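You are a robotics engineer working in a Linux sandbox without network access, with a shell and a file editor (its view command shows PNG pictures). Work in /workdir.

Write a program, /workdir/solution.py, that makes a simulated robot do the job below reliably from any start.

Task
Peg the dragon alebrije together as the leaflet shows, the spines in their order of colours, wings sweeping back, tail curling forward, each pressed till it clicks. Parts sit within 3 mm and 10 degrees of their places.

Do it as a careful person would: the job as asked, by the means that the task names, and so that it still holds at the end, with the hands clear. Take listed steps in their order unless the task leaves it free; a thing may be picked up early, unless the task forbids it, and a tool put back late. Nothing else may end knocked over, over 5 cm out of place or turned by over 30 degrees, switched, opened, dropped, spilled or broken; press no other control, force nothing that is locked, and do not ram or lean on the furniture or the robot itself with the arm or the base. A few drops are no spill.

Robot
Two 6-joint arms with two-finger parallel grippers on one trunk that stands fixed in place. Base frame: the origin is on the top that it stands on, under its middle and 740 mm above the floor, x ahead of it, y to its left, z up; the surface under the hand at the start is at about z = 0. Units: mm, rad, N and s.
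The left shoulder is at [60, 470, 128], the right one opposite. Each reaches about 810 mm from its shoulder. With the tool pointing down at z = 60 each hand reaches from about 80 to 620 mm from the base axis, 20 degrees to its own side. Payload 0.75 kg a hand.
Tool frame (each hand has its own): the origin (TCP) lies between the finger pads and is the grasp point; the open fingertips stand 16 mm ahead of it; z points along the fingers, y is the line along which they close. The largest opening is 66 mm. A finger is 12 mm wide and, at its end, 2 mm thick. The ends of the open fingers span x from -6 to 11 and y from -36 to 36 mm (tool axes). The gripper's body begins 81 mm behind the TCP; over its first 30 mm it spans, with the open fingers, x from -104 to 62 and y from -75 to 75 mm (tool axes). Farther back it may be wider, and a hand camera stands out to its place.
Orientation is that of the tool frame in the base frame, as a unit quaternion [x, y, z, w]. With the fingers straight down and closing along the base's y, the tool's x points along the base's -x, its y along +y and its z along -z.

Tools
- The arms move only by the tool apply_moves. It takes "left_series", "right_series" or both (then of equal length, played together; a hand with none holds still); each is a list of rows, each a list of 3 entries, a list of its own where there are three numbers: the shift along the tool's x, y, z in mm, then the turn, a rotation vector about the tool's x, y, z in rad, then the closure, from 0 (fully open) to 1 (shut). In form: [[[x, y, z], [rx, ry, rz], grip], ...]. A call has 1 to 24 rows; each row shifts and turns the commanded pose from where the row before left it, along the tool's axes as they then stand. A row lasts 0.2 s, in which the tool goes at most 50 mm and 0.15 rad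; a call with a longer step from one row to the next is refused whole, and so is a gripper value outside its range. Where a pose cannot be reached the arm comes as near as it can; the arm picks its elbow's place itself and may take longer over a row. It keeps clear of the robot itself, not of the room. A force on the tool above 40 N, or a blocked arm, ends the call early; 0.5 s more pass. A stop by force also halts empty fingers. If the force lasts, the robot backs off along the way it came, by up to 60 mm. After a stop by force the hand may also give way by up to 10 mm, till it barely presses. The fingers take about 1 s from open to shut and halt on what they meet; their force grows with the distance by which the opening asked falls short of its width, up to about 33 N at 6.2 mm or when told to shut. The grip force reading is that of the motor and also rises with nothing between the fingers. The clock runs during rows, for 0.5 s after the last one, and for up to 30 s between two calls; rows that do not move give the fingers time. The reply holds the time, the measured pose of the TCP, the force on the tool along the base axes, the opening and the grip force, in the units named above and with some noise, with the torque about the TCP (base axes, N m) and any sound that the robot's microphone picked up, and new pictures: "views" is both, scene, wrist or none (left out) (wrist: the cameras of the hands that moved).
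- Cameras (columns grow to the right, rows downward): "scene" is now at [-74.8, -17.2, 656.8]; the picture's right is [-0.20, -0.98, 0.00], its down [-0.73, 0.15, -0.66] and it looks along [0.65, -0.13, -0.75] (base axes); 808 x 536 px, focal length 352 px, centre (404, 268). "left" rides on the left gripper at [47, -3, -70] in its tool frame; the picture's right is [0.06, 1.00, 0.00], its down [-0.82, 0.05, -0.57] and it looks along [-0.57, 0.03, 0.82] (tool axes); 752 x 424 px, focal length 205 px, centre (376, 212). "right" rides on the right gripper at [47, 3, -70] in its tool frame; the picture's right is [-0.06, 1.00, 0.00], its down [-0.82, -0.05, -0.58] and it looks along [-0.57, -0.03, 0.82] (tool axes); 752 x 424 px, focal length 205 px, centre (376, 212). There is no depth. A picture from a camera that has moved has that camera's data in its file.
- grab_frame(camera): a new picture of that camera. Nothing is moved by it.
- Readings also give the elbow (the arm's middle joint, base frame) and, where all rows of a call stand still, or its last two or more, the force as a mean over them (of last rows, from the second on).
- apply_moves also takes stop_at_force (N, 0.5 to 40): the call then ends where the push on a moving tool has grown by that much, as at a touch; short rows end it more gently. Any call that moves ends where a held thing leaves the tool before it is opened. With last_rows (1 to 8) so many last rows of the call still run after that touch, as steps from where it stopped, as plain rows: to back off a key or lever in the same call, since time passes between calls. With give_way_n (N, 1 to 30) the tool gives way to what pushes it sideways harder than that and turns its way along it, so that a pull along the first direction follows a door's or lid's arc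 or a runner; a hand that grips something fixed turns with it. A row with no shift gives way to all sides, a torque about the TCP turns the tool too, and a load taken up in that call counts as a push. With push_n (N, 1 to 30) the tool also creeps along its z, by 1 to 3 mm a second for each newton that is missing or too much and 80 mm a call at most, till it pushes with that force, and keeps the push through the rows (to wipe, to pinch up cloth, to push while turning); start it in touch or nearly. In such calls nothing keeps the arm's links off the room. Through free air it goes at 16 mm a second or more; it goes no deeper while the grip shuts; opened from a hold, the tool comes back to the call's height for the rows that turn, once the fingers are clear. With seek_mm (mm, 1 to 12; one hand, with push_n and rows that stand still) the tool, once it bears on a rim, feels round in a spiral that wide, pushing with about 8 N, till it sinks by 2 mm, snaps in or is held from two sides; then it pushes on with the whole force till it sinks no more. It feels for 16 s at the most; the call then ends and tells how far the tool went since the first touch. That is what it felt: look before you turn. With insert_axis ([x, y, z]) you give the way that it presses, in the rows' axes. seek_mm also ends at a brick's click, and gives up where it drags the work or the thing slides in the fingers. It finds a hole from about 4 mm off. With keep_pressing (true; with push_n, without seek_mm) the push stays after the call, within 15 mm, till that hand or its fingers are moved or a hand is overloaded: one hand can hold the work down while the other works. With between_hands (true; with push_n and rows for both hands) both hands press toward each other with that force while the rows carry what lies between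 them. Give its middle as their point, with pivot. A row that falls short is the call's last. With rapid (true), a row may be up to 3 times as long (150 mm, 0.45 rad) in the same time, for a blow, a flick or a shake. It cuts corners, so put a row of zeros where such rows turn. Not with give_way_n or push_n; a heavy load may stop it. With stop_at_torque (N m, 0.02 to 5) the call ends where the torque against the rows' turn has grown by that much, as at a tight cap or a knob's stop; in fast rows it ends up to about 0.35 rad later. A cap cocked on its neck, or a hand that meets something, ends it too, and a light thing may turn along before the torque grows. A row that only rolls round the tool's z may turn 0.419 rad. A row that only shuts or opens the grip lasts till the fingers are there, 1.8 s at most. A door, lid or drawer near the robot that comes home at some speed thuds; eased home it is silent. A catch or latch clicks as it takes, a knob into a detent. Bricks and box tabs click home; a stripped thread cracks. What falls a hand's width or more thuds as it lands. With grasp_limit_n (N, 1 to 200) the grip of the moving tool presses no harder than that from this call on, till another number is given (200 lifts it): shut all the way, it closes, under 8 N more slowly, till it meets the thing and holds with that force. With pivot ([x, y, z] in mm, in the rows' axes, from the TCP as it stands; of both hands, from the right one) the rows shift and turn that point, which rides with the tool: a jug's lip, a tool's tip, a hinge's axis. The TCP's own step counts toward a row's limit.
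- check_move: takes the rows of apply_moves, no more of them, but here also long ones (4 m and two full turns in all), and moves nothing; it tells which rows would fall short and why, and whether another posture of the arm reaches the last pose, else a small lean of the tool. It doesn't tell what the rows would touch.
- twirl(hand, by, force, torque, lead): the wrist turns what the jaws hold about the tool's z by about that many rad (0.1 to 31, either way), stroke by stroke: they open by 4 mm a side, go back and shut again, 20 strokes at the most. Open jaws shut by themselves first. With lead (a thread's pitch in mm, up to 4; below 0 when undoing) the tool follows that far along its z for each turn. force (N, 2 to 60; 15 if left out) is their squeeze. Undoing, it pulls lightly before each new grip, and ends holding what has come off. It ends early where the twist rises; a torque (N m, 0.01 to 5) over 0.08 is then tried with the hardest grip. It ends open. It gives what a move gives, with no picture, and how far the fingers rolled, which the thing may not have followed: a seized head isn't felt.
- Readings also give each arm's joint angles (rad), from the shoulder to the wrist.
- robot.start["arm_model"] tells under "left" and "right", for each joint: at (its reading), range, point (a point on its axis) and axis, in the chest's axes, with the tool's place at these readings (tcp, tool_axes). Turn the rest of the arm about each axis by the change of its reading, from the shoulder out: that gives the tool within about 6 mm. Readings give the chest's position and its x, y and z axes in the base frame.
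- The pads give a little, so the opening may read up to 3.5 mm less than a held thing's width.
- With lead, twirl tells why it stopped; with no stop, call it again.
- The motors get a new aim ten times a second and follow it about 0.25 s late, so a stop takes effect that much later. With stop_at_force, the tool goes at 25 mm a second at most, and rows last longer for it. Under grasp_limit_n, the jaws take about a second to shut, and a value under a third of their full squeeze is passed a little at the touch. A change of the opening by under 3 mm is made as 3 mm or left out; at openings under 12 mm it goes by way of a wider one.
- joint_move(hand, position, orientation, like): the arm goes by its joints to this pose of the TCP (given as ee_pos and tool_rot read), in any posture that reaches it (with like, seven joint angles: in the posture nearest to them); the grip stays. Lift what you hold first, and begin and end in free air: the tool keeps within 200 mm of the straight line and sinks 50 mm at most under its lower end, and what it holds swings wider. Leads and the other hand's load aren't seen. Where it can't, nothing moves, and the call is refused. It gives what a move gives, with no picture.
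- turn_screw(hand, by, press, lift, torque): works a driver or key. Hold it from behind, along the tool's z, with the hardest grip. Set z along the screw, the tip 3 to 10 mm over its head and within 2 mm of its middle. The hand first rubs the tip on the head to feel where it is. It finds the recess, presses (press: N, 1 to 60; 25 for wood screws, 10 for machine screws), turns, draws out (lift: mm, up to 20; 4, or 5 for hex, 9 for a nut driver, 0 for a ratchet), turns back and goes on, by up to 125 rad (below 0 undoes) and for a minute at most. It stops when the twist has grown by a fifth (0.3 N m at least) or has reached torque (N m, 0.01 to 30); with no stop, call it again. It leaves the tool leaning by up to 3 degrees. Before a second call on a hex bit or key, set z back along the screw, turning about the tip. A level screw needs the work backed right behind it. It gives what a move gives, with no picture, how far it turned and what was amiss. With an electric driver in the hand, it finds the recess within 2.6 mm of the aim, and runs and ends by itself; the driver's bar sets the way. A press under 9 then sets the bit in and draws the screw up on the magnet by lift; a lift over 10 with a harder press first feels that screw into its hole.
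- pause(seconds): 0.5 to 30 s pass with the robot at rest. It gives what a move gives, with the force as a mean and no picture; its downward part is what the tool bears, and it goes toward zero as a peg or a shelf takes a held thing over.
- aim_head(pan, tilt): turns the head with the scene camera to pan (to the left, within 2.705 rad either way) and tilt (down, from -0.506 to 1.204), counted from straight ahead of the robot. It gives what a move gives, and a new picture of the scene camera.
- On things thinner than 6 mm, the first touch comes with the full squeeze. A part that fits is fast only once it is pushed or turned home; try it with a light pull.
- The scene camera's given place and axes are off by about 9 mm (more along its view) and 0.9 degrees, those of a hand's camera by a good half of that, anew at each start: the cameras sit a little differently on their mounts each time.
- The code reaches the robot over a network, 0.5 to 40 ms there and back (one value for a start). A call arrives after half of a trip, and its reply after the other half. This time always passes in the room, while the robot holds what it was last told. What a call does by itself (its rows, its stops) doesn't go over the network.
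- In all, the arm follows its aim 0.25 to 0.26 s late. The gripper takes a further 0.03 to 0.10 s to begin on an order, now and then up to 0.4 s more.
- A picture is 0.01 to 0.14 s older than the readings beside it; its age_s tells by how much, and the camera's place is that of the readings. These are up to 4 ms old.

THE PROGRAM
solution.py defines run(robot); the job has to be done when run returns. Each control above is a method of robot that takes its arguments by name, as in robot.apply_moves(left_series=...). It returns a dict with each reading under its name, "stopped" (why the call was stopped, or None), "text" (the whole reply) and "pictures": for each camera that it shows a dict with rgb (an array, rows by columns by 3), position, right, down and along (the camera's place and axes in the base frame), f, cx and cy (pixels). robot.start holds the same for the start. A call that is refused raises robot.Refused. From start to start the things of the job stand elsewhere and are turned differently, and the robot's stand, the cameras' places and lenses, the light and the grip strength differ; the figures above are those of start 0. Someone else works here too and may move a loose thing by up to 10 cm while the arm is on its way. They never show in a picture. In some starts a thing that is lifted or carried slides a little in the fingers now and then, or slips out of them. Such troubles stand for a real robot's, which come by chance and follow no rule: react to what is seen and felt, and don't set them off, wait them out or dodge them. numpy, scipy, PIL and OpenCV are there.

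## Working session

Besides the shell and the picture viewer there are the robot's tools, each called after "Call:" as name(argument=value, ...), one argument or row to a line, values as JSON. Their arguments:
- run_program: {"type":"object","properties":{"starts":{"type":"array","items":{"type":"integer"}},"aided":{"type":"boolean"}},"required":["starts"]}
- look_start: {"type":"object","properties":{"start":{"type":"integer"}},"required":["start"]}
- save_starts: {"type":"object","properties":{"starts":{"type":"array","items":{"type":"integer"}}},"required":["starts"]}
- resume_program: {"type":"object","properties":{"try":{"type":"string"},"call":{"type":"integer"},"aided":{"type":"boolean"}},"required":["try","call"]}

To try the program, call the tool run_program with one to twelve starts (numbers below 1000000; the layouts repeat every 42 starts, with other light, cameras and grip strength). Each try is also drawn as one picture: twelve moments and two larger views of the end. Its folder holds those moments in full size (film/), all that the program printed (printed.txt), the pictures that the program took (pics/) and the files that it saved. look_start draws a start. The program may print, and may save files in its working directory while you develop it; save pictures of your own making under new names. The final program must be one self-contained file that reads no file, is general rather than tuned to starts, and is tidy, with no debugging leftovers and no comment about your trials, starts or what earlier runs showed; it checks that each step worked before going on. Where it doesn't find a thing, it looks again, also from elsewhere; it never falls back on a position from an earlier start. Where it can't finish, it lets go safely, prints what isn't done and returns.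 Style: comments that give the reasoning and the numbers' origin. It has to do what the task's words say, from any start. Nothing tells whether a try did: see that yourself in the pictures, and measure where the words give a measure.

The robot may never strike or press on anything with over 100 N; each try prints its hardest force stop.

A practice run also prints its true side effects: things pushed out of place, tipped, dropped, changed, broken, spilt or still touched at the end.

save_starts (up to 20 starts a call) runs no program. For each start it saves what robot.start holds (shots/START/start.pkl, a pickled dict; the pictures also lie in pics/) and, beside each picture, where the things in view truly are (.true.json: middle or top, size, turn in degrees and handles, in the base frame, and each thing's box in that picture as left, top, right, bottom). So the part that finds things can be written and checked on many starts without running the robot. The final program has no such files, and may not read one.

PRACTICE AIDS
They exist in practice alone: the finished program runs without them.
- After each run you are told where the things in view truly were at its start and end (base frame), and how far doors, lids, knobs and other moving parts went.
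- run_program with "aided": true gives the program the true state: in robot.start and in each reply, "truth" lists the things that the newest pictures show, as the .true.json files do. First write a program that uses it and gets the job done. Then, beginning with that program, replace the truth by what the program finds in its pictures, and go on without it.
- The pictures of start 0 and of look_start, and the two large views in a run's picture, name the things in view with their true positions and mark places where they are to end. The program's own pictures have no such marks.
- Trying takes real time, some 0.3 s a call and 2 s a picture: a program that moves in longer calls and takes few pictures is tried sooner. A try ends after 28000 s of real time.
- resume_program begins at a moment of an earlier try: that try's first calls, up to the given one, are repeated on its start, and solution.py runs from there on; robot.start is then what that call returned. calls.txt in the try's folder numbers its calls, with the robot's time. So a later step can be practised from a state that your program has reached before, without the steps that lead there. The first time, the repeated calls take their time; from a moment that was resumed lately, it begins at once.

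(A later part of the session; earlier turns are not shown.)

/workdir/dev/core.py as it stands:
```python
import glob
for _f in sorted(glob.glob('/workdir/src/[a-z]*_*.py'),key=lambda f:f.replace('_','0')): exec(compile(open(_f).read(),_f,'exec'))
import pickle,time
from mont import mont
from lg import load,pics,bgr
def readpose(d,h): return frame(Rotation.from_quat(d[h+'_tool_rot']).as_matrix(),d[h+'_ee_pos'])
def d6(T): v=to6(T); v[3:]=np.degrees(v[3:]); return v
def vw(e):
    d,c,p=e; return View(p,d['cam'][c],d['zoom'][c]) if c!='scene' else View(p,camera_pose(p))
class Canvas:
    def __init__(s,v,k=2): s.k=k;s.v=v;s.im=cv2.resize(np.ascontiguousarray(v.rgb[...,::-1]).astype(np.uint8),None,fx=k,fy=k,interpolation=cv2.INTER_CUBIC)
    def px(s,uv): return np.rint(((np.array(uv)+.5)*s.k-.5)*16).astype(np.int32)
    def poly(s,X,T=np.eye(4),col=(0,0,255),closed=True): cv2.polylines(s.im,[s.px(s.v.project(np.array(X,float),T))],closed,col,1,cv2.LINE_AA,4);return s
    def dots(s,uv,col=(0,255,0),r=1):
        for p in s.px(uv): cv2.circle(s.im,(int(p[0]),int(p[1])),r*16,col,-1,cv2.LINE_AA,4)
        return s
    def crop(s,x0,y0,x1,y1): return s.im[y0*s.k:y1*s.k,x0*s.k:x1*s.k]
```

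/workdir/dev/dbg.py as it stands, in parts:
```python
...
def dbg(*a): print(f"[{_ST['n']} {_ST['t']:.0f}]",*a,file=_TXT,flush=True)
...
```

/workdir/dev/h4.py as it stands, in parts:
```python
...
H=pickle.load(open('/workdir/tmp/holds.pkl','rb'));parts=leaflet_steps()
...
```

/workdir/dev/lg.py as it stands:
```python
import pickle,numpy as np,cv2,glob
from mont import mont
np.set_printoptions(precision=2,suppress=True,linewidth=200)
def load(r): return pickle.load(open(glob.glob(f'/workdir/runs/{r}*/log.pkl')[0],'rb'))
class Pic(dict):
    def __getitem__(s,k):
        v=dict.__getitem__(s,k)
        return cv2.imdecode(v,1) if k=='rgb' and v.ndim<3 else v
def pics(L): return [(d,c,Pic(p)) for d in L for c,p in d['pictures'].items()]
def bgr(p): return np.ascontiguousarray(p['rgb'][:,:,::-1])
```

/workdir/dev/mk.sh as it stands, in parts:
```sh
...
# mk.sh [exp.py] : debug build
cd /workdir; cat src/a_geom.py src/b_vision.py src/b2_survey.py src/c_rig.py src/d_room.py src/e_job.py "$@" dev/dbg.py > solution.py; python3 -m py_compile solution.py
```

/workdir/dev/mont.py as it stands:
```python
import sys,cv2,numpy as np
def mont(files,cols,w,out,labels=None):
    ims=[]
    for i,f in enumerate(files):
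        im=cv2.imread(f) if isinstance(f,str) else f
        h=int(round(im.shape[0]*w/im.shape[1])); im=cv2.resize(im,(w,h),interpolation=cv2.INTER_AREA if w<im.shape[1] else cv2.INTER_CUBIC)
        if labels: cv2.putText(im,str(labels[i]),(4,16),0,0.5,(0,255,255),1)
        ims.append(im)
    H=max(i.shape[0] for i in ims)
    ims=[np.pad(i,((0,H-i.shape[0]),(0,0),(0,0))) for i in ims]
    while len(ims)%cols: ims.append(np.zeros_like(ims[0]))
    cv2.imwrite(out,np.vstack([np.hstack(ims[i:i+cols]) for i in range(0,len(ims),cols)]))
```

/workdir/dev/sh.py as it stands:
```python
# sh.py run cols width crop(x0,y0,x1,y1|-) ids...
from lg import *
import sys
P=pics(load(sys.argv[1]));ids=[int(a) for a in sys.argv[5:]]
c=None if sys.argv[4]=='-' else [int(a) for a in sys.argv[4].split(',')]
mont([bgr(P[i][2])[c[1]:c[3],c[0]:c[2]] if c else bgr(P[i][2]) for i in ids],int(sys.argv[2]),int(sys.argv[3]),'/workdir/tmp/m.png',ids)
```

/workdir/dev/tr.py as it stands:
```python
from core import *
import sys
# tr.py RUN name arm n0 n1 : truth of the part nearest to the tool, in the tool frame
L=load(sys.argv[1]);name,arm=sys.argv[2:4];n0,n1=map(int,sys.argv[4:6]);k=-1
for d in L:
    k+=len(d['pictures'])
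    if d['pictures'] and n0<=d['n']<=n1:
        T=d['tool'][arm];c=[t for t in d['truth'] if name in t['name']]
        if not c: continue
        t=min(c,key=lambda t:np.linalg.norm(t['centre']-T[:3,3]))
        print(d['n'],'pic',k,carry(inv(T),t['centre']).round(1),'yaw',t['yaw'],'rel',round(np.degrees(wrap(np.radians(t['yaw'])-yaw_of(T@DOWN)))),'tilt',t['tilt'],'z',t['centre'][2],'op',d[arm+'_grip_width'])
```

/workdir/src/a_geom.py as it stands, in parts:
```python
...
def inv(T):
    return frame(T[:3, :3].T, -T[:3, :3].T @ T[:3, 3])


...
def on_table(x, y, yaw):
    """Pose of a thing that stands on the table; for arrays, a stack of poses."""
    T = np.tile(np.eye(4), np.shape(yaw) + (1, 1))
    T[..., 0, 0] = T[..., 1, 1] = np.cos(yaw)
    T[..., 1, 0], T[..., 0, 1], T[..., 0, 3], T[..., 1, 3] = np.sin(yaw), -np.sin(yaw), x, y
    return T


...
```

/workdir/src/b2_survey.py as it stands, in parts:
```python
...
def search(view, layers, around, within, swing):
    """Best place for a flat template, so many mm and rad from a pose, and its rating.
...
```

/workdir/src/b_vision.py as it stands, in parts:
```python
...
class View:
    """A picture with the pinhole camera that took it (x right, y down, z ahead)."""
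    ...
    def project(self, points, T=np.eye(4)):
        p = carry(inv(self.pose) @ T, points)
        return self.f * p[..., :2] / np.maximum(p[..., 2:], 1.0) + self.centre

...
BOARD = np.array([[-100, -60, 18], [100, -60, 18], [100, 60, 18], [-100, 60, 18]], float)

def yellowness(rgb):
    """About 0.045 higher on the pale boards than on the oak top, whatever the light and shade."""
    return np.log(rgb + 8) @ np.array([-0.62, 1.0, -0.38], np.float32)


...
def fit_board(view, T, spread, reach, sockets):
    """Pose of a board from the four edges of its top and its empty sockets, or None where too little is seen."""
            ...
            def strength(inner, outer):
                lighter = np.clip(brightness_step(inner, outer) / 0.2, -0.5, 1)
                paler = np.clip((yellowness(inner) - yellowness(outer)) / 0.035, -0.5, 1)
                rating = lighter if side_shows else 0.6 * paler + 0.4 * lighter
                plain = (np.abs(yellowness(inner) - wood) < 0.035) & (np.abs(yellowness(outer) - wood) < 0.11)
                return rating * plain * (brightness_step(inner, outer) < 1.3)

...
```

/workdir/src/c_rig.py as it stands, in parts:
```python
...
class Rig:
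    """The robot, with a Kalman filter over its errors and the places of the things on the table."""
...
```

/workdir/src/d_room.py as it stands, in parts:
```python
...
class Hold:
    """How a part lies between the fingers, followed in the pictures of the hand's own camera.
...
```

Call:
resume_program(
  try="038_start14",
  call=289,
  aided=true,
)

```text
start 14: the program ran to its end; ended at 985 s after 369 calls; force stops 0; side effects: dragon body is still touched; picture: runs/040_start14/film.png
truly, at the start (base frame, mm): dragon body middle [305.0, -84.0, 62.0], turned 157.0 degrees; red spine middle [250.0, 279.0, 28.0], turned -93.0 degrees; orange spine middle [189.0, 257.0, 31.0], turned -93.0 degrees; yellow spine middle [245.0, 179.0, 34.0], turned -93.0 degrees; green spine middle [183.0, 157.0, 35.0], turned -93.0 degrees; blue spine middle [191.0, 307.0, 34.0], turned -93.0 degrees; purple spine middle [247.0, 229.0, 31.0], turned -93.0 degrees; pink spine middle [186.0, 207.0, 28.0], turned -93.0 degrees; white horn middle [335.0, -446.0, 34.0], turned -118.0 degrees; yellow ear middle [382.0, -357.0, 39.0], turned -118.0 degrees; orange wing middle [402.0, -405.0, 56.0], turned -118.0 degrees; white horn middle [311.0, -490.0, 34.0], turned -118.0 degrees; yellow ear middle [358.0, -401.0, 39.0], turned -118.0 degrees; orange wing middle [437.0, -423.0, 56.0], turned -118.0 degrees; green tail middle [372.0, -513.0, 63.0], turned -118.0 degrees; spine drying board middle [217.0, 230.0, 9.0], turned -93.0 degrees
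truly, at the end (base frame, mm): dragon body middle [200.0, -14.0, 62.0], turned 136.0 degrees; red spine middle [227.0, -40.0, 96.0], turned 136.0 degrees; orange spine middle [209.0, -23.0, 101.0], turned 136.0 degrees; yellow spine middle [192.0, -6.0, 104.0], turned 136.0 degrees; green spine middle [174.0, 11.0, 105.0], turned 136.0 degrees; blue spine middle [157.0, 28.0, 103.0], turned 136.0 degrees; purple spine middle [139.0, 45.0, 99.0], turned 136.0 degrees; pink spine middle [121.0, 62.0, 94.0], turned 136.0 degrees; white horn middle [531.0, -353.0, 6.0], turned 151.0 degrees; yellow ear middle [385.0, -357.0, 39.0], turned -117.0 degrees; orange wing middle [406.0, -403.0, 56.0], turned -117.0 degrees; white horn middle [297.0, -89.0, 137.0], turned 149.0 degrees; yellow ear middle [362.0, -401.0, 39.0], turned -117.0 degrees; orange wing middle [441.0, -422.0, 56.0], turned -117.0 degrees; green tail middle [377.0, -513.0, 63.0], turned -117.0 degrees; spine drying board middle [215.0, 231.0, 9.0], turned -93.0 degrees
horn: the horn has not clicked
horn: the horn has not clicked
horn: the horn has not clicked
horn: the horn has not clicked
horn: the horn has not clicked
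horn: the horn has not clicked
```

```bash
cd /workdir; grep -v "PIC\|survey\|rough" runs/040_start14/dbg.txt | cut -c1-190 | head -42; echo ...;  grep -v "PIC\|survey\|rough\|innov\|travel" runs/040_start14/dbg.txt | cut -c1-190 | tail -16; cd dev; python3 tr.py 040_start14 horn right 289 345
```

```text
[289 0] ===== red spine home
[289 0] ===== orange spine home
[289 0] ===== yellow spine home
[289 0] ===== green spine home
[289 0] ===== blue spine home
[289 0] ===== purple spine home
[289 0] ===== pink spine home
[289 0] ===== horn board
[289 0] room horn 20
[290 446]   travel left [ 99.3   75.51 150.46] room 41 1
[292 454] left dragon innov [ 0.01 -0.27 -0.68 -0.08  0.01  0.05] True -> [193.36 -10.88 136.47]
[295 458]   hover [[-0.3, 0.5, 0.6]] [-0.26  0.05  0.08]
[296 459] hold [-0.88  2.54 14.45] [-0.77  0.15 -2.2   0.1  -0.26 -0.12]
[297 460]   travel right [ 338.1  -442.31  167.21] room 122 0
[298 463] right right board innov [ 0.07 -0.43  0.04 -0.01  0.   -0.09] True -> [ 373.5  -441.82 -118.08]
[300 465] right right board innov [-0.52 -1.86  0.17  0.38 -0.43 -0.  ] True -> [ 371.67 -439.96 -118.1 ]
[302 467]   hover [[-0.1, 0.8, 0.1]] [-0.2  -0.24  0.04]
[303 468] closed 11.1 [ 1.1  -0.68  5.61] [-0.48 -0.82  0.75 -0.1   0.2   0.13]
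[306 471]   held 0.98 [0. 0.] [0. 0. 0.] 11.1
[306 471]   board 34 2
[306 471] right right board innov [-0.26  3.82 -0.   -0.17  0.13  0.15] True -> [ 375.07 -441.69 -117.95]
[306 471]   travel right [ 268.27 -102.7   221.32] room 106 0
[308 481]   held 0.42 [0. 0.] [0. 0. 0.] 11.1
[308 481] right dragon innov [-0.91  0.71  0.12 -0.08  0.1  -0.21] True -> [193.06 -11.93 136.22]
[310 484]   held 0.46 [0. 0.] [0. 0. 0.] 11.1
[310 484] right dragon innov [-0.35 -0.39  0.31 -0.06  0.13 -0.04] True -> [193.08 -11.84 136.2 ]
[312 486]   hover [[-0.3, 0.3, 1.1]] [ 0.31 -0.19 -0.03]
[313 487] PECK horn (0, 0) 2 [-2.9  -0.71 10.3 ]
[317 490]   held 0.49 [0. 0.] [0. 0. 0.] 11.1
[317 490] right dragon innov [-0.01 -0.37  0.49 -0.1   0.02 -0.07] True -> [193.1  -11.79 136.11]
[321 494]   hover [[0.6, -0.1, -2.1], [0.2, 0.1, -0.6]] [-0.62  0.24 -0.16]
[322 494] PECK horn (0, 0) 4 [-4.62 -0.4  13.4 ]
[326 498]   held 0.47 [0. 0.] [0. 0. 0.] 11.1
[326 498] right dragon innov [-0.04 -0.01  0.41 -0.04  0.05  0.05] True -> [192.95 -11.79 136.15]
[334 504]   hover [[-0.1, -0.6, -1.5], [-0.6, 1.4, 0.8], [0.7, 0.0, 0.1], [0.1, -0.3, -1.0]] [-0.16  0.06 -0.1 ]
[335 505] PECK horn (2, 0) 4 [-5.   0.4 10.8]
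[339 508]   held 0.47 [0. 0.] [0. 0. 0.] 11.1
[339 508] right dragon innov [-0.37  0.02  0.25  0.    0.01  0.09] True -> [193.2  -12.04 136.24]
[347 515]   hover [[-1.3, -0.5, -0.1], [0.2, 1.1, 2.2], [0.8, -0.0, -0.2], [-0.0, -0.5, -1.1]] [ 0.05 -0.1   0.18]
[348 516] PECK horn (-2, 0) 3 [-5.13  0.94 10.5 ]
[352 519]   held 0.43 [0. 0.] [0. 0. 0.] 11.1
[352 519] right dragon innov [ 0.07  0.14  0.21  0.01  0.07 -0.02] True -> [192.93 -11.92 136.21]
...
[621 938]   hover [[0.0, -0.8, 0.6]] [ 0.14  0.08 -0.26]
[622 939] closed 11.1 [-0.46 -0.52  3.93] [0.44 0.68 1.43 0.26 0.02 0.46]
[625 942]   held 0.98 [0. 0.] [-0.  0.  0.] 11.1
[625 942]   board 36 0
[627 952]   held 0.57 [0. 0.] [-0.  0.  0.] 11.1
[629 954]   held 0.44 [0. 0.] [-0.  0.  0.] 11.1
[633 958]   hover [[-0.3, 0.6, 1.1], [-0.0, -0.6, -2.0]] [ 0.1  -0.02  0.22]
[636 960] PECK horn (0, 0) 2 [-5.97  1.81  3.4   3.14  2.6   6.54  2.  ]
[637 962]   press 8 4.5 [3.27 3.43 8.23] 11.2
[638 964]   press 12 4.7 [ 2.04  0.47 13.54] 11.2
[649 974]   hover [[0.1, 0.1, 2.7], [-0.1, -0.2, -1.3]] [ 0.14 -0.1  -0.17]
[650 975] cone 7.4 [5.53 8.59 1.84]
[651 977]   press 8 0.7 [5.06 6.62 8.12] 7.4
[652 979]   press 13 1.4 [ 3.32  3.32 14.01] 7.3
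[653 981] REPLY None ['heard: snap']
[653 981]   press 18 2.1 [ 0.66 -1.31 19.93] 7.4
292 pic 0 [-23.7 -19.7 262.9] yaw -118.0 rel -118 tilt 0 z 34.0 op 65.9
298 pic 1 [ -0.7   5.2 132.5] yaw -118.0 rel -90 tilt 0 z 34.0 op 25.9
300 pic 2 [-1.9  4.4 47.9] yaw -118.0 rel -90 tilt 0 z 34.0 op 25.9
303 pic 3 [-2.5  3.2  7.2] yaw -118.0 rel -90 tilt 0 z 34.0 op 11.1
306 pic 4 [-1.6  3.7  7.7] yaw -119.0 rel -90 tilt 1 z 115.0 op 11.1
308 pic 5 [5.2 2.8 7.7] yaw 136.0 rel -90 tilt 1 z 208.0 op 11.1
310 pic 6 [5.  2.6 8.4] yaw 136.0 rel -90 tilt 1 z 166.0 op 11.1
317 pic 7 [5.1 3.7 8. ] yaw 136.0 rel -90 tilt 0 z 172.0 op 11.1
326 pic 8 [5.3 3.2 7.9] yaw 137.0 rel -89 tilt 2 z 169.0 op 11.1
339 pic 9 [5.4 2.6 7.4] yaw 137.0 rel -89 tilt 6 z 169.0 op 11.1
```

```bash
cd /workdir; grep -v "PIC\|survey\|rough\|innov\|travel\|hover" runs/040_start14/dbg.txt | cut -c1-150 | sed -n 24,62p; cd dev; python3 tr.py 040_start14 horn right 345 470; python3 sh.py 040_start14 4 450 250,100,500,350 1 2 3 4 6 7 9 11
```

```text
[357 524] PECK horn (0, 1.6) 2 [-3.05  2.45  8.2 ]
[361 527]   held 0.48 [0. 0.] [0. 0. 0.] 11.1
[366 531] PECK horn (0, -1.6) 4 [-4.53  2.06  9.6 ]
[370 535]   held 0.46 [0. 0.] [0. 0. 0.] 11.2
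[382 544] PECK horn (4, 0) 2 [-2.77  2.54  3.9   5.34  3.3   6.24  6.3   8.02  7.  ]
[383 546]   press 8 6.7 [ 0.87 -0.71  7.35] 11.2
[384 548]   press 12 6.9 [ 0.94 -0.54 14.52] 11.2
[388 551] REPLY None ['heard: thud']
[394 558] cone 0.0 [2.9  4.21 3.02]
[395 560]   press 8 15.7 [1.33 1.76 3.16] 0.0
[405 571]   press 8 17.5 [2.03 2.31 3.15] 0.0
[409 574] TROUBLE the horn has not clicked
[409 574] ===== horn slot
[423 602] hold [-0.57  1.12 14.14] [-0.62  0.02 -1.93  0.54 -0.7  -0.39]
[429 615] cone 0.0 [2.81 4.47 2.15]
[430 617]   press 8 14.7 [1.59 2.26 2.92] 0.0
[442 629]   press 8 17.3 [3.34 4.43 3.11] 0.0
[446 632] TROUBLE the horn has not clicked
[446 632] ===== horn slot
[464 676] hold [-0.34  0.75 14.75] [-0.66 -0.09 -1.93  0.15 -0.16 -0.07]
[474 692] cone 0.0 [5.57 8.43 2.15]
[475 694]   press 8 14.9 [3.8  5.96 2.23] 0.0
[476 696]   press 13 31.5 [ 0.8  -0.1   9.09] 0.0
[488 708]   press 8 16.2 [4.48 6.43 2.84] 0.0
[492 711] TROUBLE the horn has not clicked
[492 711] ===== horn slot
[510 755] hold [-0.91  2.39 14.  ] [-0.52 -0.04 -1.97  0.39 -0.51 -0.07]
[518 770] cone 0.0 [5.16 7.81 2.03]
[519 772]   press 8 14.0 [3.34 4.94 2.61] 0.0
[520 773]   press 13 30.7 [ 0.17 -0.35  9.94] 0.0
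[530 784]   press 8 16.5 [4.07 5.92 2.62] 0.0
[534 787] TROUBLE the horn has not clicked
[534 787] ===== horn slot
[550 824] hold [-0.68  1.53 14.91] [ 0.31 -0.64 -1.93  0.15 -0.16  0.02]
[556 837] cone 0.0 [4.44 7.14 2.32]
[557 839]   press 8 14.1 [2.86 4.34 2.82] 0.0
[558 840]   press 13 31.7 [ 0.45 -0.92 10.13] 0.0
[570 853]   press 8 17.8 [5.24 7.73 2.35] 0.0
[574 856] TROUBLE the horn has not clicked
352 pic 10 [5.6 3.  6.6] yaw 139.0 rel -87 tilt 10 z 171.0 op 11.1
361 pic 11 [5.7 3.7 6.9] yaw 141.0 rel -85 tilt 13 z 173.0 op 11.1
370 pic 12 [5.5 3.4 6.1] yaw 141.0 rel -85 tilt 13 z 170.0 op 11.2
391 pic 13 [  4.7 359.9 205.2] yaw 151.0 rel -75 tilt 90 z 6.0 op 26.3
401 pic 14 [  8.  358.  199.8] yaw 151.0 rel -75 tilt 90 z 6.0 op 30.0
417 pic 15 [-29.4 -21.6 259.5] yaw -118.0 rel -118 tilt 0 z 34.0 op 0.0
419 pic 16 [-28.7 -21.2 260.3] yaw -118.0 rel -118 tilt 0 z 34.0 op 0.0
426 pic 17 [  6.7 355.7 203.7] yaw 151.0 rel -75 tilt 90 z 6.0 op 26.0
436 pic 18 [  2.6 357.4 201.8] yaw 151.0 rel -76 tilt 90 z 6.0 op 30.0
454 pic 19 [-26.8 -20.9 259.8] yaw -118.0 rel -118 tilt 0 z 34.0 op 0.0
455 pic 20 [ 224.9 -411.7  207.2] yaw -118.0 rel -161 tilt 0 z 34.0 op 0.0
457 pic 21 [-25.9 -18.8 262.3] yaw -118.0 rel -118 tilt 0 z 34.0 op 0.0
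460 pic 22 [-25.7 -18.2 262.9] yaw -118.0 rel -118 tilt 0 z 34.0 op 0.0
467 pic 23 [  2.1 354.2 204.2] yaw 151.0 rel -76 tilt 90 z 6.0 op 26.0
```

View /workdir/tmp/m.png

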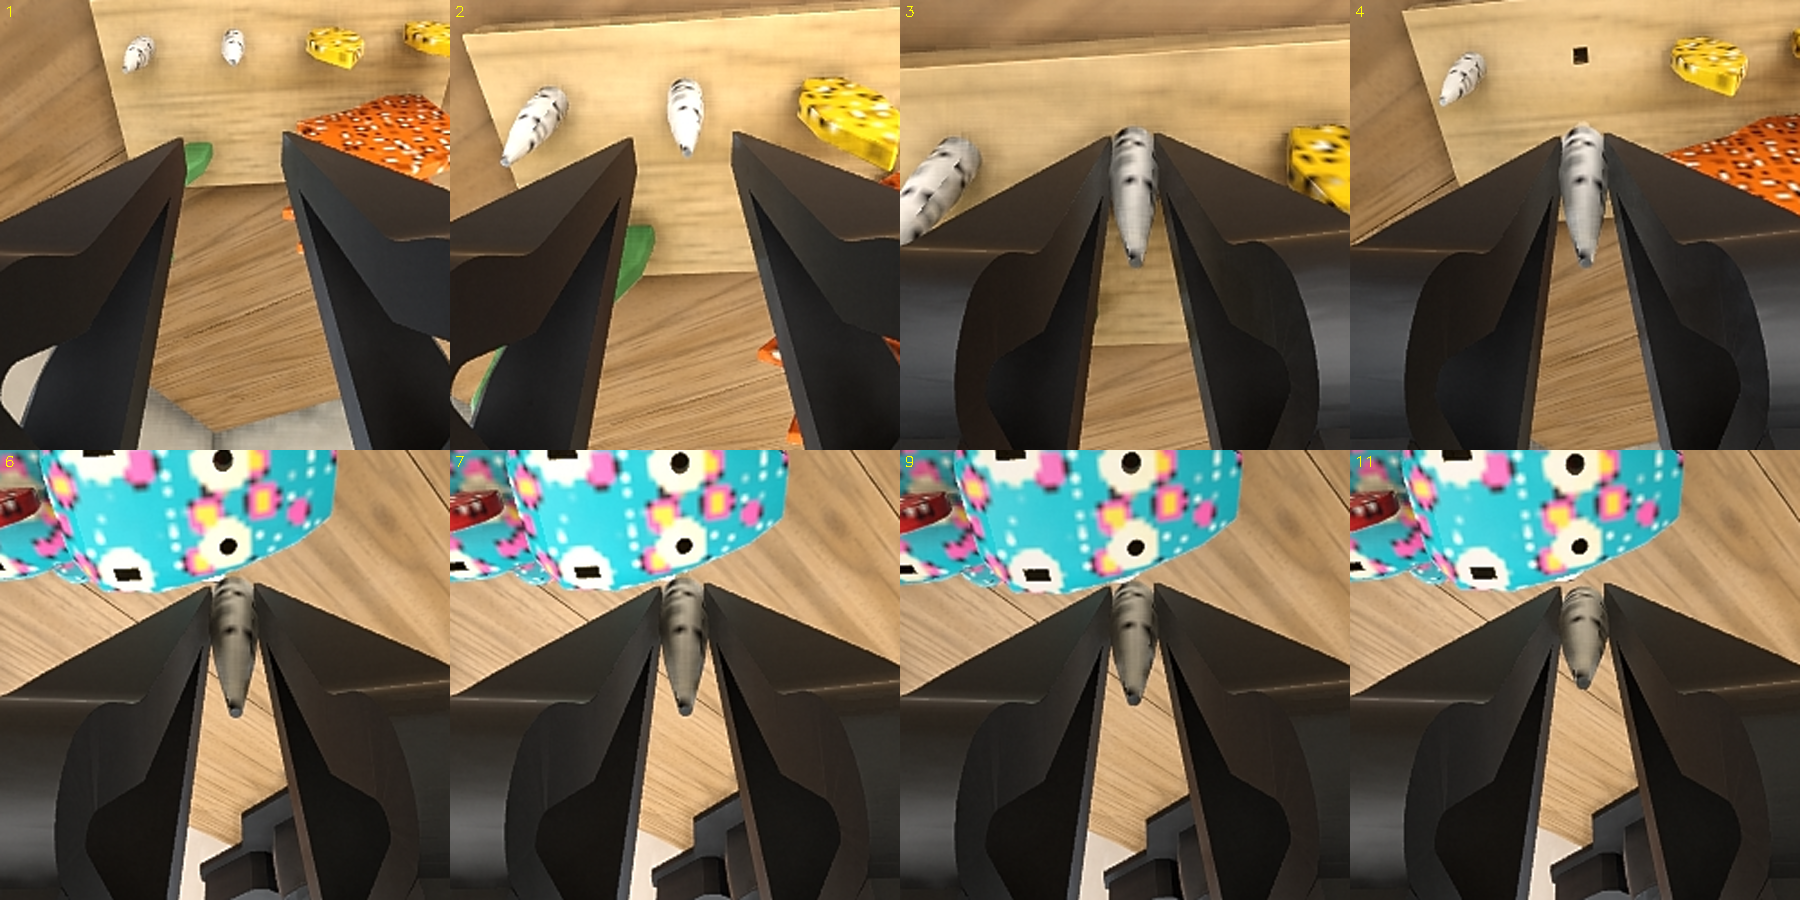

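```bash
cd /workdir/dev; cat > bi.py <<'E'
import re,glob,sys,numpy as np
# bi.py GLOBS : innovations of the near board look and of the look after lifting
R=[]
for g in sys.argv[1:]:
  for f in sorted(glob.glob(f'/workdir/runs/{g}*/dbg.txt')):
    seq=[];name=None;pic=None;cur=None
    for l in open(f):
        if '=====' in l: name=l.split('=====')[1].split()[0];seq=[];cur=None
        if ' PIC ' in l: pic=int(l.split()[3])
        if name and ('board innov' in l or ('NOT SEEN' in l and 'board' in l)):
            v=np.array([float(x) for x in re.search(r'innov \[([^\]]*)\]',l)[1].split()]) if 'innov' in l else np.full(6,np.nan)
            seq.append((pic,v))
            if cur is not None and len(cur)==4: cur.append(v)
        if ' closed ' in l and len(seq)>=2: cur=[f.split('/')[-2],name,seq[-1][0],seq[-1][1]];R.append(cur)
R=[r for r in R if len(r)==5]
for nm in dict.fromkeys(r[1] for r in R):
    a=np.array([r[3] for r in R if r[1]==nm]);b=np.array([r[4] for r in R if r[1]==nm])
    print(nm,len(a),'near unseen',np.isnan(a[:,0]).sum(),'mean',np.nanmean(a,0)[:3].round(2),'sd',np.nanstd(a,0)[:3].round(2),'| lift unseen',np.isnan(b[:,0]).sum(),'sd',np.nanstd(b,0)[:3].round(2))
for r in R:
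    if np.abs(r[3][:2]).max()>1.1: print(r[:3],r[3].round(1),r[4][:2].round(1))
E
python3 bi.py 035 036 037 038 040
```

```text
red 20 near unseen 0 mean [ 0.19  0.03 -0.12] sd [0.25 0.26 0.37] | lift unseen 0 sd [0.47 0.31 0.27]
orange 20 near unseen 0 mean [-0.08  0.07 -0.01] sd [0.29 0.26 0.26] | lift unseen 0 sd [0.45 0.74 0.2 ]
yellow 20 near unseen 0 mean [ 0.08 -0.03 -0.14] sd [0.24 0.23 0.32] | lift unseen 0 sd [0.49 0.48 0.27]
green 20 near unseen 0 mean [ 0.08  0.02 -0.08] sd [0.37 0.28 0.2 ] | lift unseen 0 sd [0.5  0.33 0.17]
blue 20 near unseen 0 mean [0.22 0.   0.09] sd [0.19 0.34 0.22] | lift unseen 1 sd [0.91 0.85 0.21]
purple 20 near unseen 0 mean [0.12 0.13 0.01] sd [0.2  0.21 0.35] | lift unseen 0 sd [0.46 0.46 0.23]
pink 20 near unseen 0 mean [0.13 0.01 0.02] sd [0.33 0.18 0.22] | lift unseen 0 sd [0.42 0.69 0.14]
horn 40 near unseen 0 mean [-0.04  0.34  0.04] sd [0.32 0.49 0.47] | lift unseen 0 sd [0.77 0.71 0.28]
ear 36 near unseen 1 mean [ 0.06 -0.03 -0.13] sd [0.58 0.31 0.78] | lift unseen 1 sd [0.41 0.58 0.27]
tail 17 near unseen 0 mean [ 0.04  0.3  -0.05] sd [0.27 0.32 0.43] | lift unseen 0 sd [0.6  0.58 0.38]
wing 30 near unseen 5 mean [0.05 0.1  0.15] sd [0.35 0.32 0.41] | lift unseen 29 sd [0. 0. 0.]
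['035_start6', 'ear', 73] [-1.9  0.6  0.3 -0.  -0.1  0.1] [-0.8  0.8]
['036_start13', 'ear', 80] [ 1.3 -0.7 -0.  -0.   0.  -0.2] [-0.4  0.3]
['037_start16', 'horn', 64] [ 0.3  1.1  1.1  0.1 -0.  -0.2] [-0.4  0.3]
['038_start11', 'horn', 66] [ 0.6  1.2  0.6  0.2  0.1 -0.2] [-2.2  0.9]
['038_start11', 'horn', 72] [ 0.2  1.3  0.6  0.   0.2 -0.1] [-2.8  1.3]
['040_start14', 'horn', 2] [-0.5 -1.9  0.2  0.4 -0.4 -0. ] [-0.3  3.8]
```

```bash
cd /workdir/dev; cat core.py lg.py | head -50; python3 sh.py 040_start14 1 1500 230,100,560,200 2 1; python3 - <<'E'
import cv2,numpy as np
from lg import *
P=pics(load('040_start14'));im=bgr(P[2][2])
for c in (300,380,460): print(c,[int(im[r,c].sum()) for r in range(98,122)])
E
```

```text
import glob
for _f in sorted(glob.glob('/workdir/src/[a-z]*_*.py'),key=lambda f:f.replace('_','0')): exec(compile(open(_f).read(),_f,'exec'))
import pickle,time
from mont import mont
from lg import load,pics,bgr
def readpose(d,h): return frame(Rotation.from_quat(d[h+'_tool_rot']).as_matrix(),d[h+'_ee_pos'])
def d6(T): v=to6(T); v[3:]=np.degrees(v[3:]); return v
def vw(e):
    d,c,p=e; return View(p,d['cam'][c],d['zoom'][c]) if c!='scene' else View(p,camera_pose(p))
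class Canvas:
    def __init__(s,v,k=2): s.k=k;s.v=v;s.im=cv2.resize(np.ascontiguousarray(v.rgb[...,::-1]).astype(np.uint8),None,fx=k,fy=k,interpolation=cv2.INTER_CUBIC)
    def px(s,uv): return np.rint(((np.array(uv)+.5)*s.k-.5)*16).astype(np.int32)
    def poly(s,X,T=np.eye(4),col=(0,0,255),closed=True): cv2.polylines(s.im,[s.px(s.v.project(np.array(X,float),T))],closed,col,1,cv2.LINE_AA,4);return s
    def dots(s,uv,col=(0,255,0),r=1):
        for p in s.px(uv): cv2.circle(s.im,(int(p[0]),int(p[1])),r*16,col,-1,cv2.LINE_AA,4)
        return s
    def crop(s,x0,y0,x1,y1): return s.im[y0*s.k:y1*s.k,x0*s.k:x1*s.k]
import pickle,numpy as np,cv2,glob
from mont import mont
np.set_printoptions(precision=2,suppress=True,linewidth=200)
def load(r): return pickle.load(open(glob.glob(f'/workdir/runs/{r}*/log.pkl')[0],'rb'))
class Pic(dict):
    def __getitem__(s,k):
        v=dict.__getitem__(s,k)
        return cv2.imdecode(v,1) if k=='rgb' and v.ndim<3 else v
def pics(L): return [(d,c,Pic(p)) for d in L for c,p in d['pictures'].items()]
def bgr(p): return np.ascontiguousarray(p['rgb'][:,:,::-1])
300 [410, 395, 388, 379, 374, 357, 349, 340, 340, 328, 315, 329, 298, 303, 434, 474, 470, 405, 453, 660, 620, 603, 606, 598]
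380 [433, 416, 404, 388, 383, 374, 356, 367, 345, 461, 470, 441, 452, 494, 679, 635, 640, 647, 651, 654, 654, 655, 652, 649]
460 [412, 430, 401, 427, 487, 469, 511, 500, 524, 685, 653, 637, 631, 615, 607, 592, 587, 591, 609, 614, 623, 626, 626, 616]
```

View /workdir/tmp/m.png

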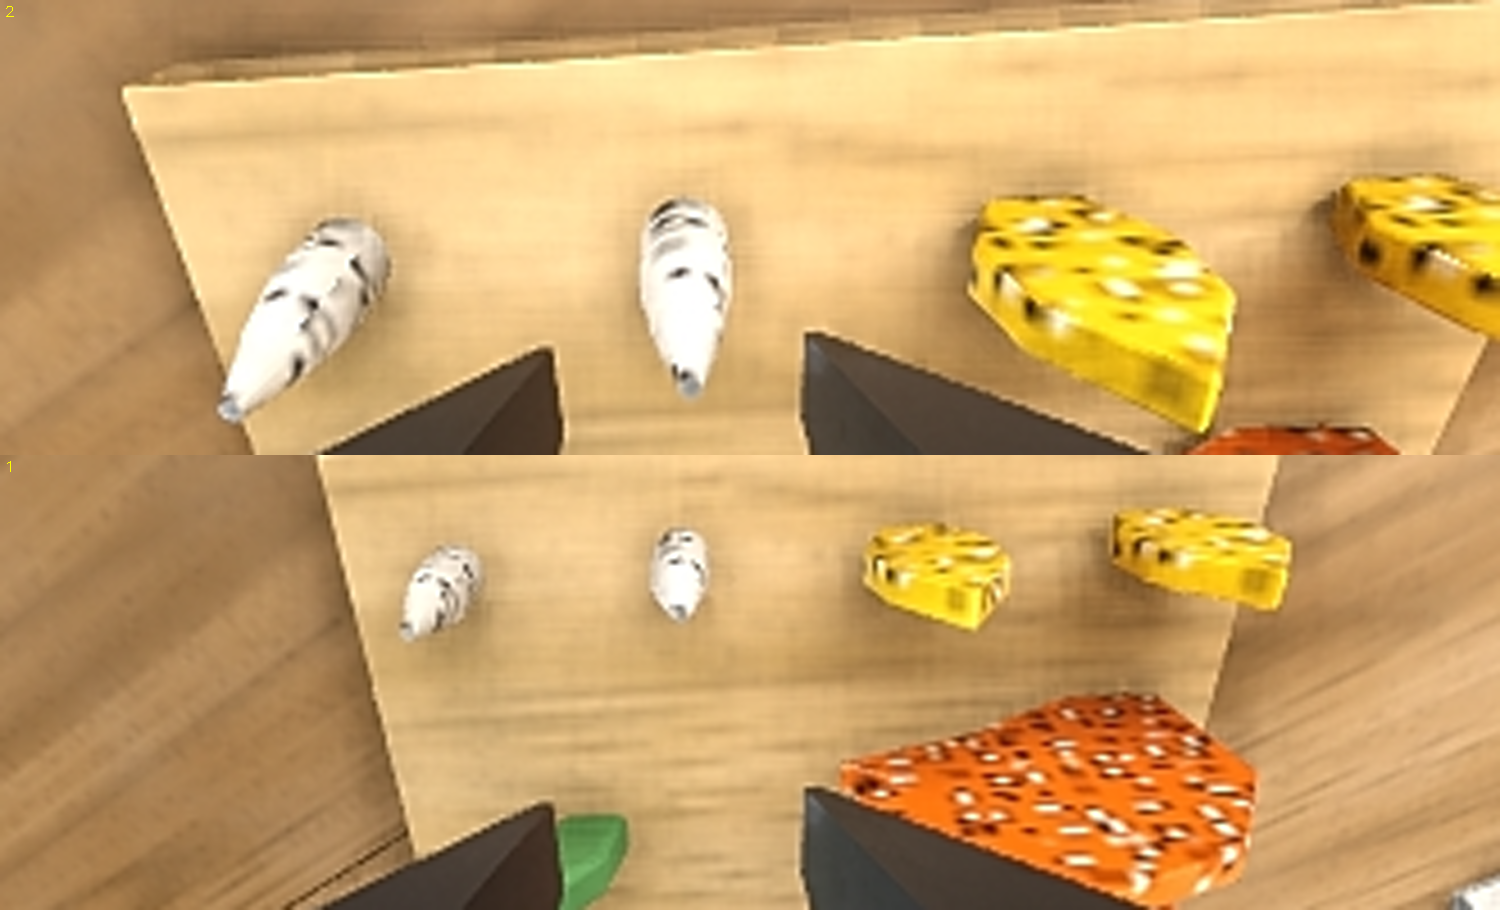

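```bash
cd /workdir; python3 - <<'E'
p='src/b_vision.py'; s=open(p).read()
s=s.replace('''                rating = lighter if side_shows else 0.6 * paler + 0.4 * lighter
''','''                # Where the side shows, its lower edge makes a second step, but from a darker tone.
                tone = inner.sum(2) / (inner.sum(2).max(1, keepdims=True) + 1)
                rating = lighter * tone ** TONE if side_shows else 0.6 * paler + 0.4 * lighter
''').replace('''def yellowness(rgb):''','''TONE = 1


def yellowness(rgb):''')
open(p,'w').write(s)
E
cd dev; cat > bf.py <<'E'
from core import *
import sys,re,os
# bf.py GLOBS : refit the board pictures with and without a change
out=[]
for g in sys.argv[1:]:
  for f in sorted(glob.glob(f'/workdir/runs/{g}*/dbg.txt')):
    run=f.split('/')[-2];P=pics(load(run));pic=None;name=None
    for l in open(f):
        if ' PIC ' in l: pic=int(l.split()[3])
        if '=====' in l: name=l.split('=====')[1].split()[0]
        if name in('horn','ear','red') and ('board innov' in l or ('NOT SEEN' in l and 'board' in l)):
            th='left board' if 'left board' in l else 'right board'
            e=P[pic];v=vw(e);T=on_table(*e[0]['state'][Rig.THINGS[th]]);r=[]
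            for TONE in (0,1):
                x=fit_board(v,T,np.array([8,8,.8,.004,.004,.05]),14,[]);r.append(None if x is None else d6(inv(T)@x[0]))
            if (r[0] is None)!=(r[1] is None) or r[0] is not None and np.abs(r[0]-r[1])[:3].max()>0.3: print(run,name,pic,*[None if a is None else a[:3].round(1) for a in r])
            out.append(1)
print(len(out))
E
time python3 bf.py 040 038 037_start16 035_start6 | head -40
```

```text
153
real	0m28.278s
user	0m25.081s
sys	0m0.849s
```

```bash
cd /workdir/dev; sed -i 's/for TONE in (0,1):/for core.TONE in (0,1):/; s/^import sys,re,os/import sys,re,os,core/' bf.py; time python3 bf.py 040 038 037 035_start6 036_start13 | head -40
```

```text
035_start6 ear 80 [-0.5 -0.3 -0.4] [-0.5 -0.3 -0. ]
230
real	0m37.662s
user	0m36.280s
sys	0m0.623s
```

```bash
cd /workdir/dev; cat > bf2.py <<'E'
from core import *
import core,sys
P=pics(load(sys.argv[1]));e=P[int(sys.argv[2])];v=vw(e);T=on_table(*e[0]['state'][Rig.THINGS['right board']])
old=core.trace_edge;C=Canvas(v,3)
def te(*a):
    r=old(*a);print(a[2],a[3],a[5],len(r[0]),round(r[3],2),(r[1]-v.project(r[0],T)).mean(0) if len(r[0]) else '')
    if a[5]==3: C.dots(r[1])
    return r
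core.trace_edge=te
x=fit_board(v,T,np.array([8,8,.8,.004,.004,.05]),14,[]);print(d6(inv(T)@x[0]))
C.poly(BOARD,x[0]);cv2.imwrite('/workdir/tmp/m.png',C.crop(200,60,700,360))
E
python3 bf2.py 040_start14 2 2>&1 | grep -v "3 0 0.0"
```

```text
[-100.  -60.   18.] [100. -60.  18.] 14 50 0.52 [-0.24 -3.86]
[100. -60.  18.] [100.  60.  18.] 14 30 0.44 [ 0.39 -0.14]
[100.  60.  18.] [-100.   60.   18.] 14 19 0.2 [-0.02 -0.49]
[-100.   60.   18.] [-100.  -60.   18.] 14 23 0.27 [-0.11 -0.05]
[-100.  -60.   18.] [100. -60.  18.] 4.666666666666667 47 0.52 [ 0.97 -3.9 ]
[100. -60.  18.] [100.  60.  18.] 4.666666666666667 30 0.44 [-0.43 -2.38]
[100.  60.  18.] [-100.   60.   18.] 4.666666666666667 19 0.21 [ 0.75 -0.44]
[-100.   60.   18.] [-100.  -60.   18.] 4.666666666666667 23 0.26 [ 1.42 -3.4 ]
[-100.  -60.   18.] [100. -60.  18.] 3 47 0.52 [ 1.   -3.91]
[100. -60.  18.] [100.  60.  18.] 3 30 0.44 [-0.43 -2.39]
[100.  60.  18.] [-100.   60.   18.] 3 18 0.2 [ 0.71 -0.33]
[-100.   60.   18.] [-100.  -60.   18.] 3 23 0.26 [ 1.38 -3.32]
[-0.5  -1.86  0.19  0.41 -0.4   0.  ]
```

View /workdir/tmp/m.png

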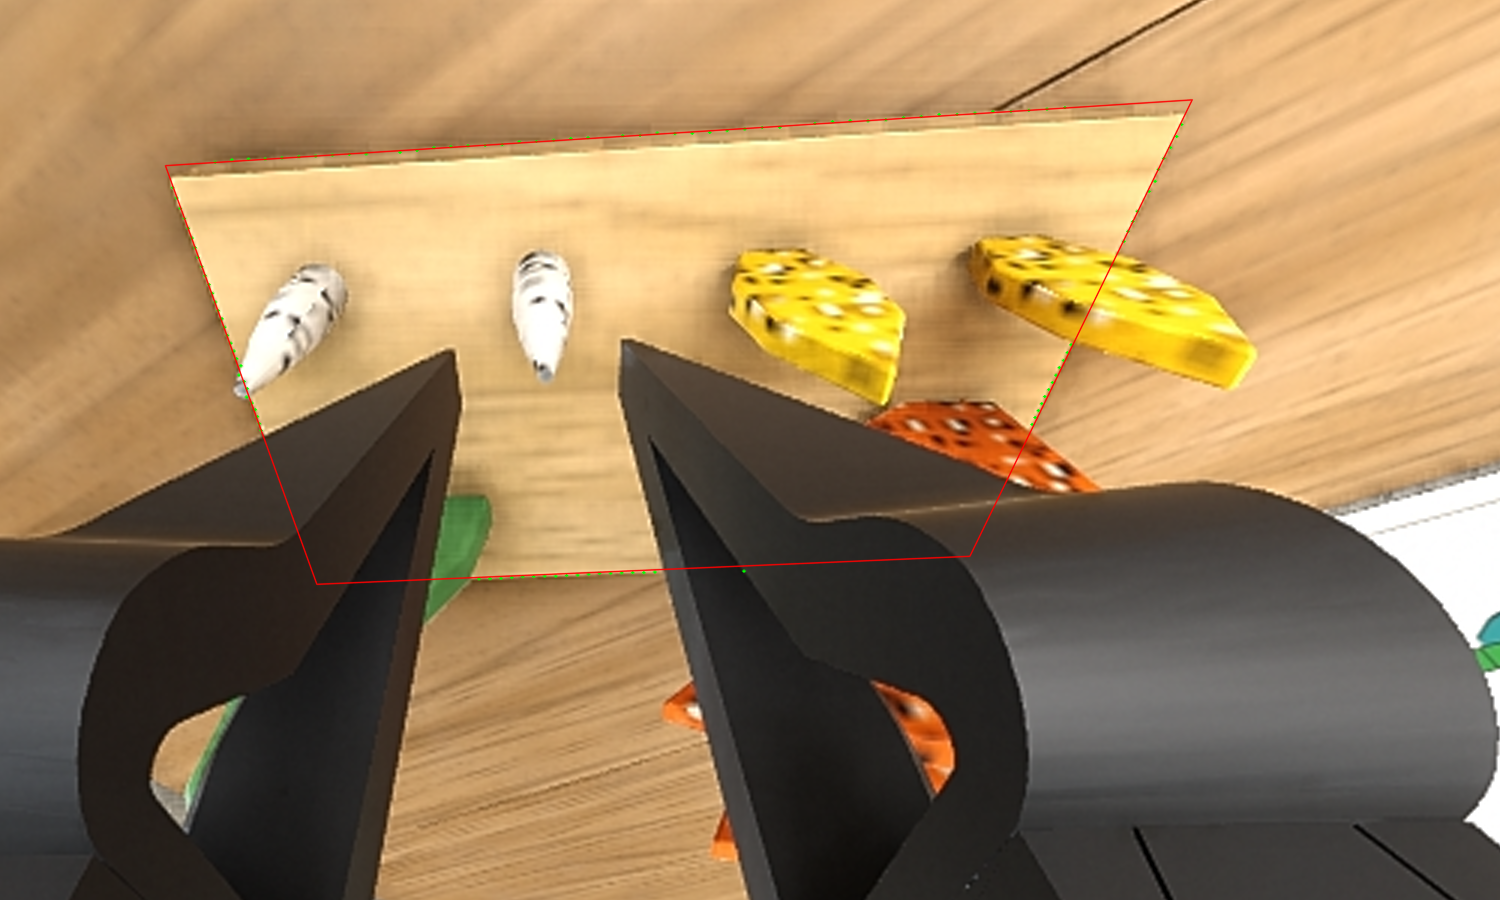

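```bash
cd /workdir; python3 - <<'E'
p='src/b_vision.py'; s=open(p).read()
s=s.replace('''                plain = (np.abs(yellowness(inner) - wood) < 0.035) & (np.abs(yellowness(outer) - wood) < 0.11)
''','''                limit = np.where(inner[..., 0] > 240, 0.035 + 0.055 * TONE, 0.035)  # overexposure shifts the colour
                plain = (np.abs(yellowness(inner) - wood) < limit) & (np.abs(yellowness(outer) - wood) < 0.11)
''')
open(p,'w').write(s)
E
cd dev; python3 bf2.py 040_start14 2 2>&1 | tail -5;  python3 bf.py 040 038 037 035_start6 036_start13 | head -40
```

```text
[-100.  -60.   18.] [100. -60.  18.] 3 58 0.91 [0.01 0.59]
[100. -60.  18.] [100.  60.  18.] 3 32 0.45 [0.54 0.35]
[100.  60.  18.] [-100.   60.   18.] 3 20 0.21 [ 0.08 -0.44]
[-100.   60.   18.] [-100.  -60.   18.] 3 25 0.35 [-0.38  0.24]
[-0.12  0.3  -0.51 -0.2   0.04  0.04]
040_start14 horn 2 [-0.5 -1.9  0.2] [-0.1  0.3 -0.5]
035_start6 ear 80 [-0.5 -0.3 -0.4] [-0.5 -0.3 -0. ]
230
```

```bash
cd /workdir; python3 - <<'E'
p='src/b_vision.py'; s=open(p).read()
s=s.replace('TONE = 1\n\n\n','').replace('tone ** TONE','tone').replace('0.035 + 0.055 * TONE','0.09')
open(p,'w').write(s)
E
cd dev; cat h3.py h4.py h5.py
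```

```text
# dataset of held-part episodes with truth -> tmp/holds.pkl
from core import *
import os,sys
out=pickle.load(open('/workdir/tmp/holds.pkl','rb')) if os.path.exists('/workdir/tmp/holds.pkl') else {}
for g in sys.argv[1:]:
  for f in sorted(glob.glob(f'/workdir/runs/{g}*')):
    run=os.path.basename(f);P=pics(pickle.load(open(f+'/log.pkl','rb')));parts=leaflet_steps();E=[];on=False;last=None;k=-1
    for l in open(f+'/dbg.txt'):
        if ' PIC ' in l: last=int(l.split()[3])
        if ' closed ' in l: k+=1;E.append((k,[last] if run>'035' else []));on=True
        elif ' PECK ' in l or ' press ' in l or 'TROUBLE' in l: on=False
        elif ' PIC ' in l and on: E[-1][1].append(last)
    for k,ids in E:
        if k>13 or len(ids)<3: continue
        part=parts[k];d,c,p=P[ids[0]];B=on_table(*d['state'][Rig.THINGS[part.board]])
        if abs(d[c+'_grip_width']-part.thickness+1)>1.5: continue
        g=min(part.grasps,key=lambda g:abs(wrap(yaw_of(part.standing(B)@g)-yaw_of(d['tool'][c]))))
        first=inv(g)
        if run>'035': first=inv(g@from6(to6(inv(part.standing(B)@g)@d['tool'][c])*[1,0,1,0,1,0]))
        views=[(dict(P[i][2]),inv(P[i][0]['tool'][c])@P[i][0]['cam'][c],P[i][0]['zoom'][c]) for i in ids if P[i][1]==c]
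        d=P[ids[-1]][0];T=d['tool'][c];D=on_table(*d['state'][Rig.THINGS['dragon']])
        nm=part.name.split()[-1]
        t=min((t for t in d['truth'] if nm in t['name'] and 'board' not in t['name']),key=lambda t:np.linalg.norm(t['centre']-T[:3,3]))
        b=[t for t in d['truth'] if 'dragon body' in t['name']][0];Dt=on_table(*b['centre'][:2],np.radians(b['yaw']))
        out[run,k]=dict(first=first,views=views,tool=inv(D)@T,centre=carry(inv(Dt),t['centre']),tilt=t['tilt'],flipped=g is not part.grasps[0],ids=ids)
pickle.dump(out,open('/workdir/tmp/holds.pkl','wb'));print(len(out))
from core import *
from lg import Pic
import sys
H=pickle.load(open('/workdir/tmp/holds.pkl','rb'));parts=leaflet_steps()
C={k:(0,0,z-SLOTS[p.slot,2]-SEAT) for k,(p,z) in enumerate(zip(parts,[96,101,104,105,103,99,94,137,137,145,145,124,125,125]))}
C[11]=(14.5,0,C[11][2]);C[12]=C[13]=(30,0,C[12][2])
def res(e,k,pose):
    T=e['tool']@pose;r=inv(T)[:3,:3]@(e['centre']-carry(T,C[k]));return r[0],r[2],e['tilt']-np.degrees(np.arccos(T[2,2]))
def one(key):
    e=H[key];k=key[1];V=[View(Pic(p),T,z) for p,T,z in e['views']]
    h=Hold(parts[k],e['first'],V[0]);q=[h.follow(v) for v in V[1:]]
    tip=carry(inv(h.first)@h.pose,[0,0,-14])+[0,0,14]
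    return key,res(e,k,e['first']),res(e,k,h.pose),(tip[0],tip[2],d6(inv(h.first)@h.pose)[4]),q[-1]
if __name__=='__main__':
    from multiprocessing import Pool
    R=Pool(2).map(one,sorted(H));pickle.dump(R,open('/workdir/tmp/hres.pkl','wb'))
    f=lambda v:','.join(f'{x:.0f}' for x in v)
    for key,a,b,t,q in R:
        if abs(t[0])>1 or abs(t[1])>2.5 or abs(a[2])>2.5 or abs(a[1])>3: print(key[0].replace('_start','/'),parts[key[1]].name[:4]+'F'*H[key]['flipped'],'raw',f(a),'after',f(b),'tracked',f(t),f'q{q:.1f}')
    for nm,ks in (('spine',range(7)),('horn',(7,8)),('ear',(9,10)),('tail',(11,)),('wing',(12,13))):
        print(nm,*[np.array([r[i] for r in R if r[0][1] in ks]).std(0).round(1) for i in(1,2)],np.median([r[1] for r in R if r[0][1] in ks],0).round(1))
from h4 import *
ims=[]
for key in eval(sys.argv[1]):
    e=H[key];V=[View(Pic(p),T,z) for p,T,z in e['views']];h=Hold(parts[key[1]],e['first'],V[0])
    for v in (V[0],V[-2],V[-1]):
        if v is not V[0]: h.follow(v)
        c=Canvas(v,1).dots(v.project(h.points[::4,[0,-1]].reshape(-1,3),h.pose),r=0);ims.append(c.crop(316,90,436,424))
        ims.append(cv2.cvtColor((h.likeness(v)[90:,316:436]*255).astype(np.uint8),cv2.COLOR_GRAY2BGR))
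    print(key,h.slide)
mont(ims,12,150,'/workdir/tmp/m.png',list(range(len(ims))))
```

```bash
cd /workdir/dev; python3 h3.py 038; cat > h6.py <<'E'
from h4 import *
ims=[]
keys=[k for k in sorted(H) if k[1] in (7,8) and k[0]>'037']
for key in keys[::2]:
    e=H[key];V=[View(Pic(p),T,z) for p,T,z in e['views']];h=Hold(parts[key[1]],e['first'],V[0])
    for v in (V[0],V[-1]):
        ims.append(Canvas(v,1).crop(336,140,416,280))
mont(ims,12,150,'/workdir/tmp/m.png',list(range(len(ims))))
E
python3 h6.py
```

```text
329
```

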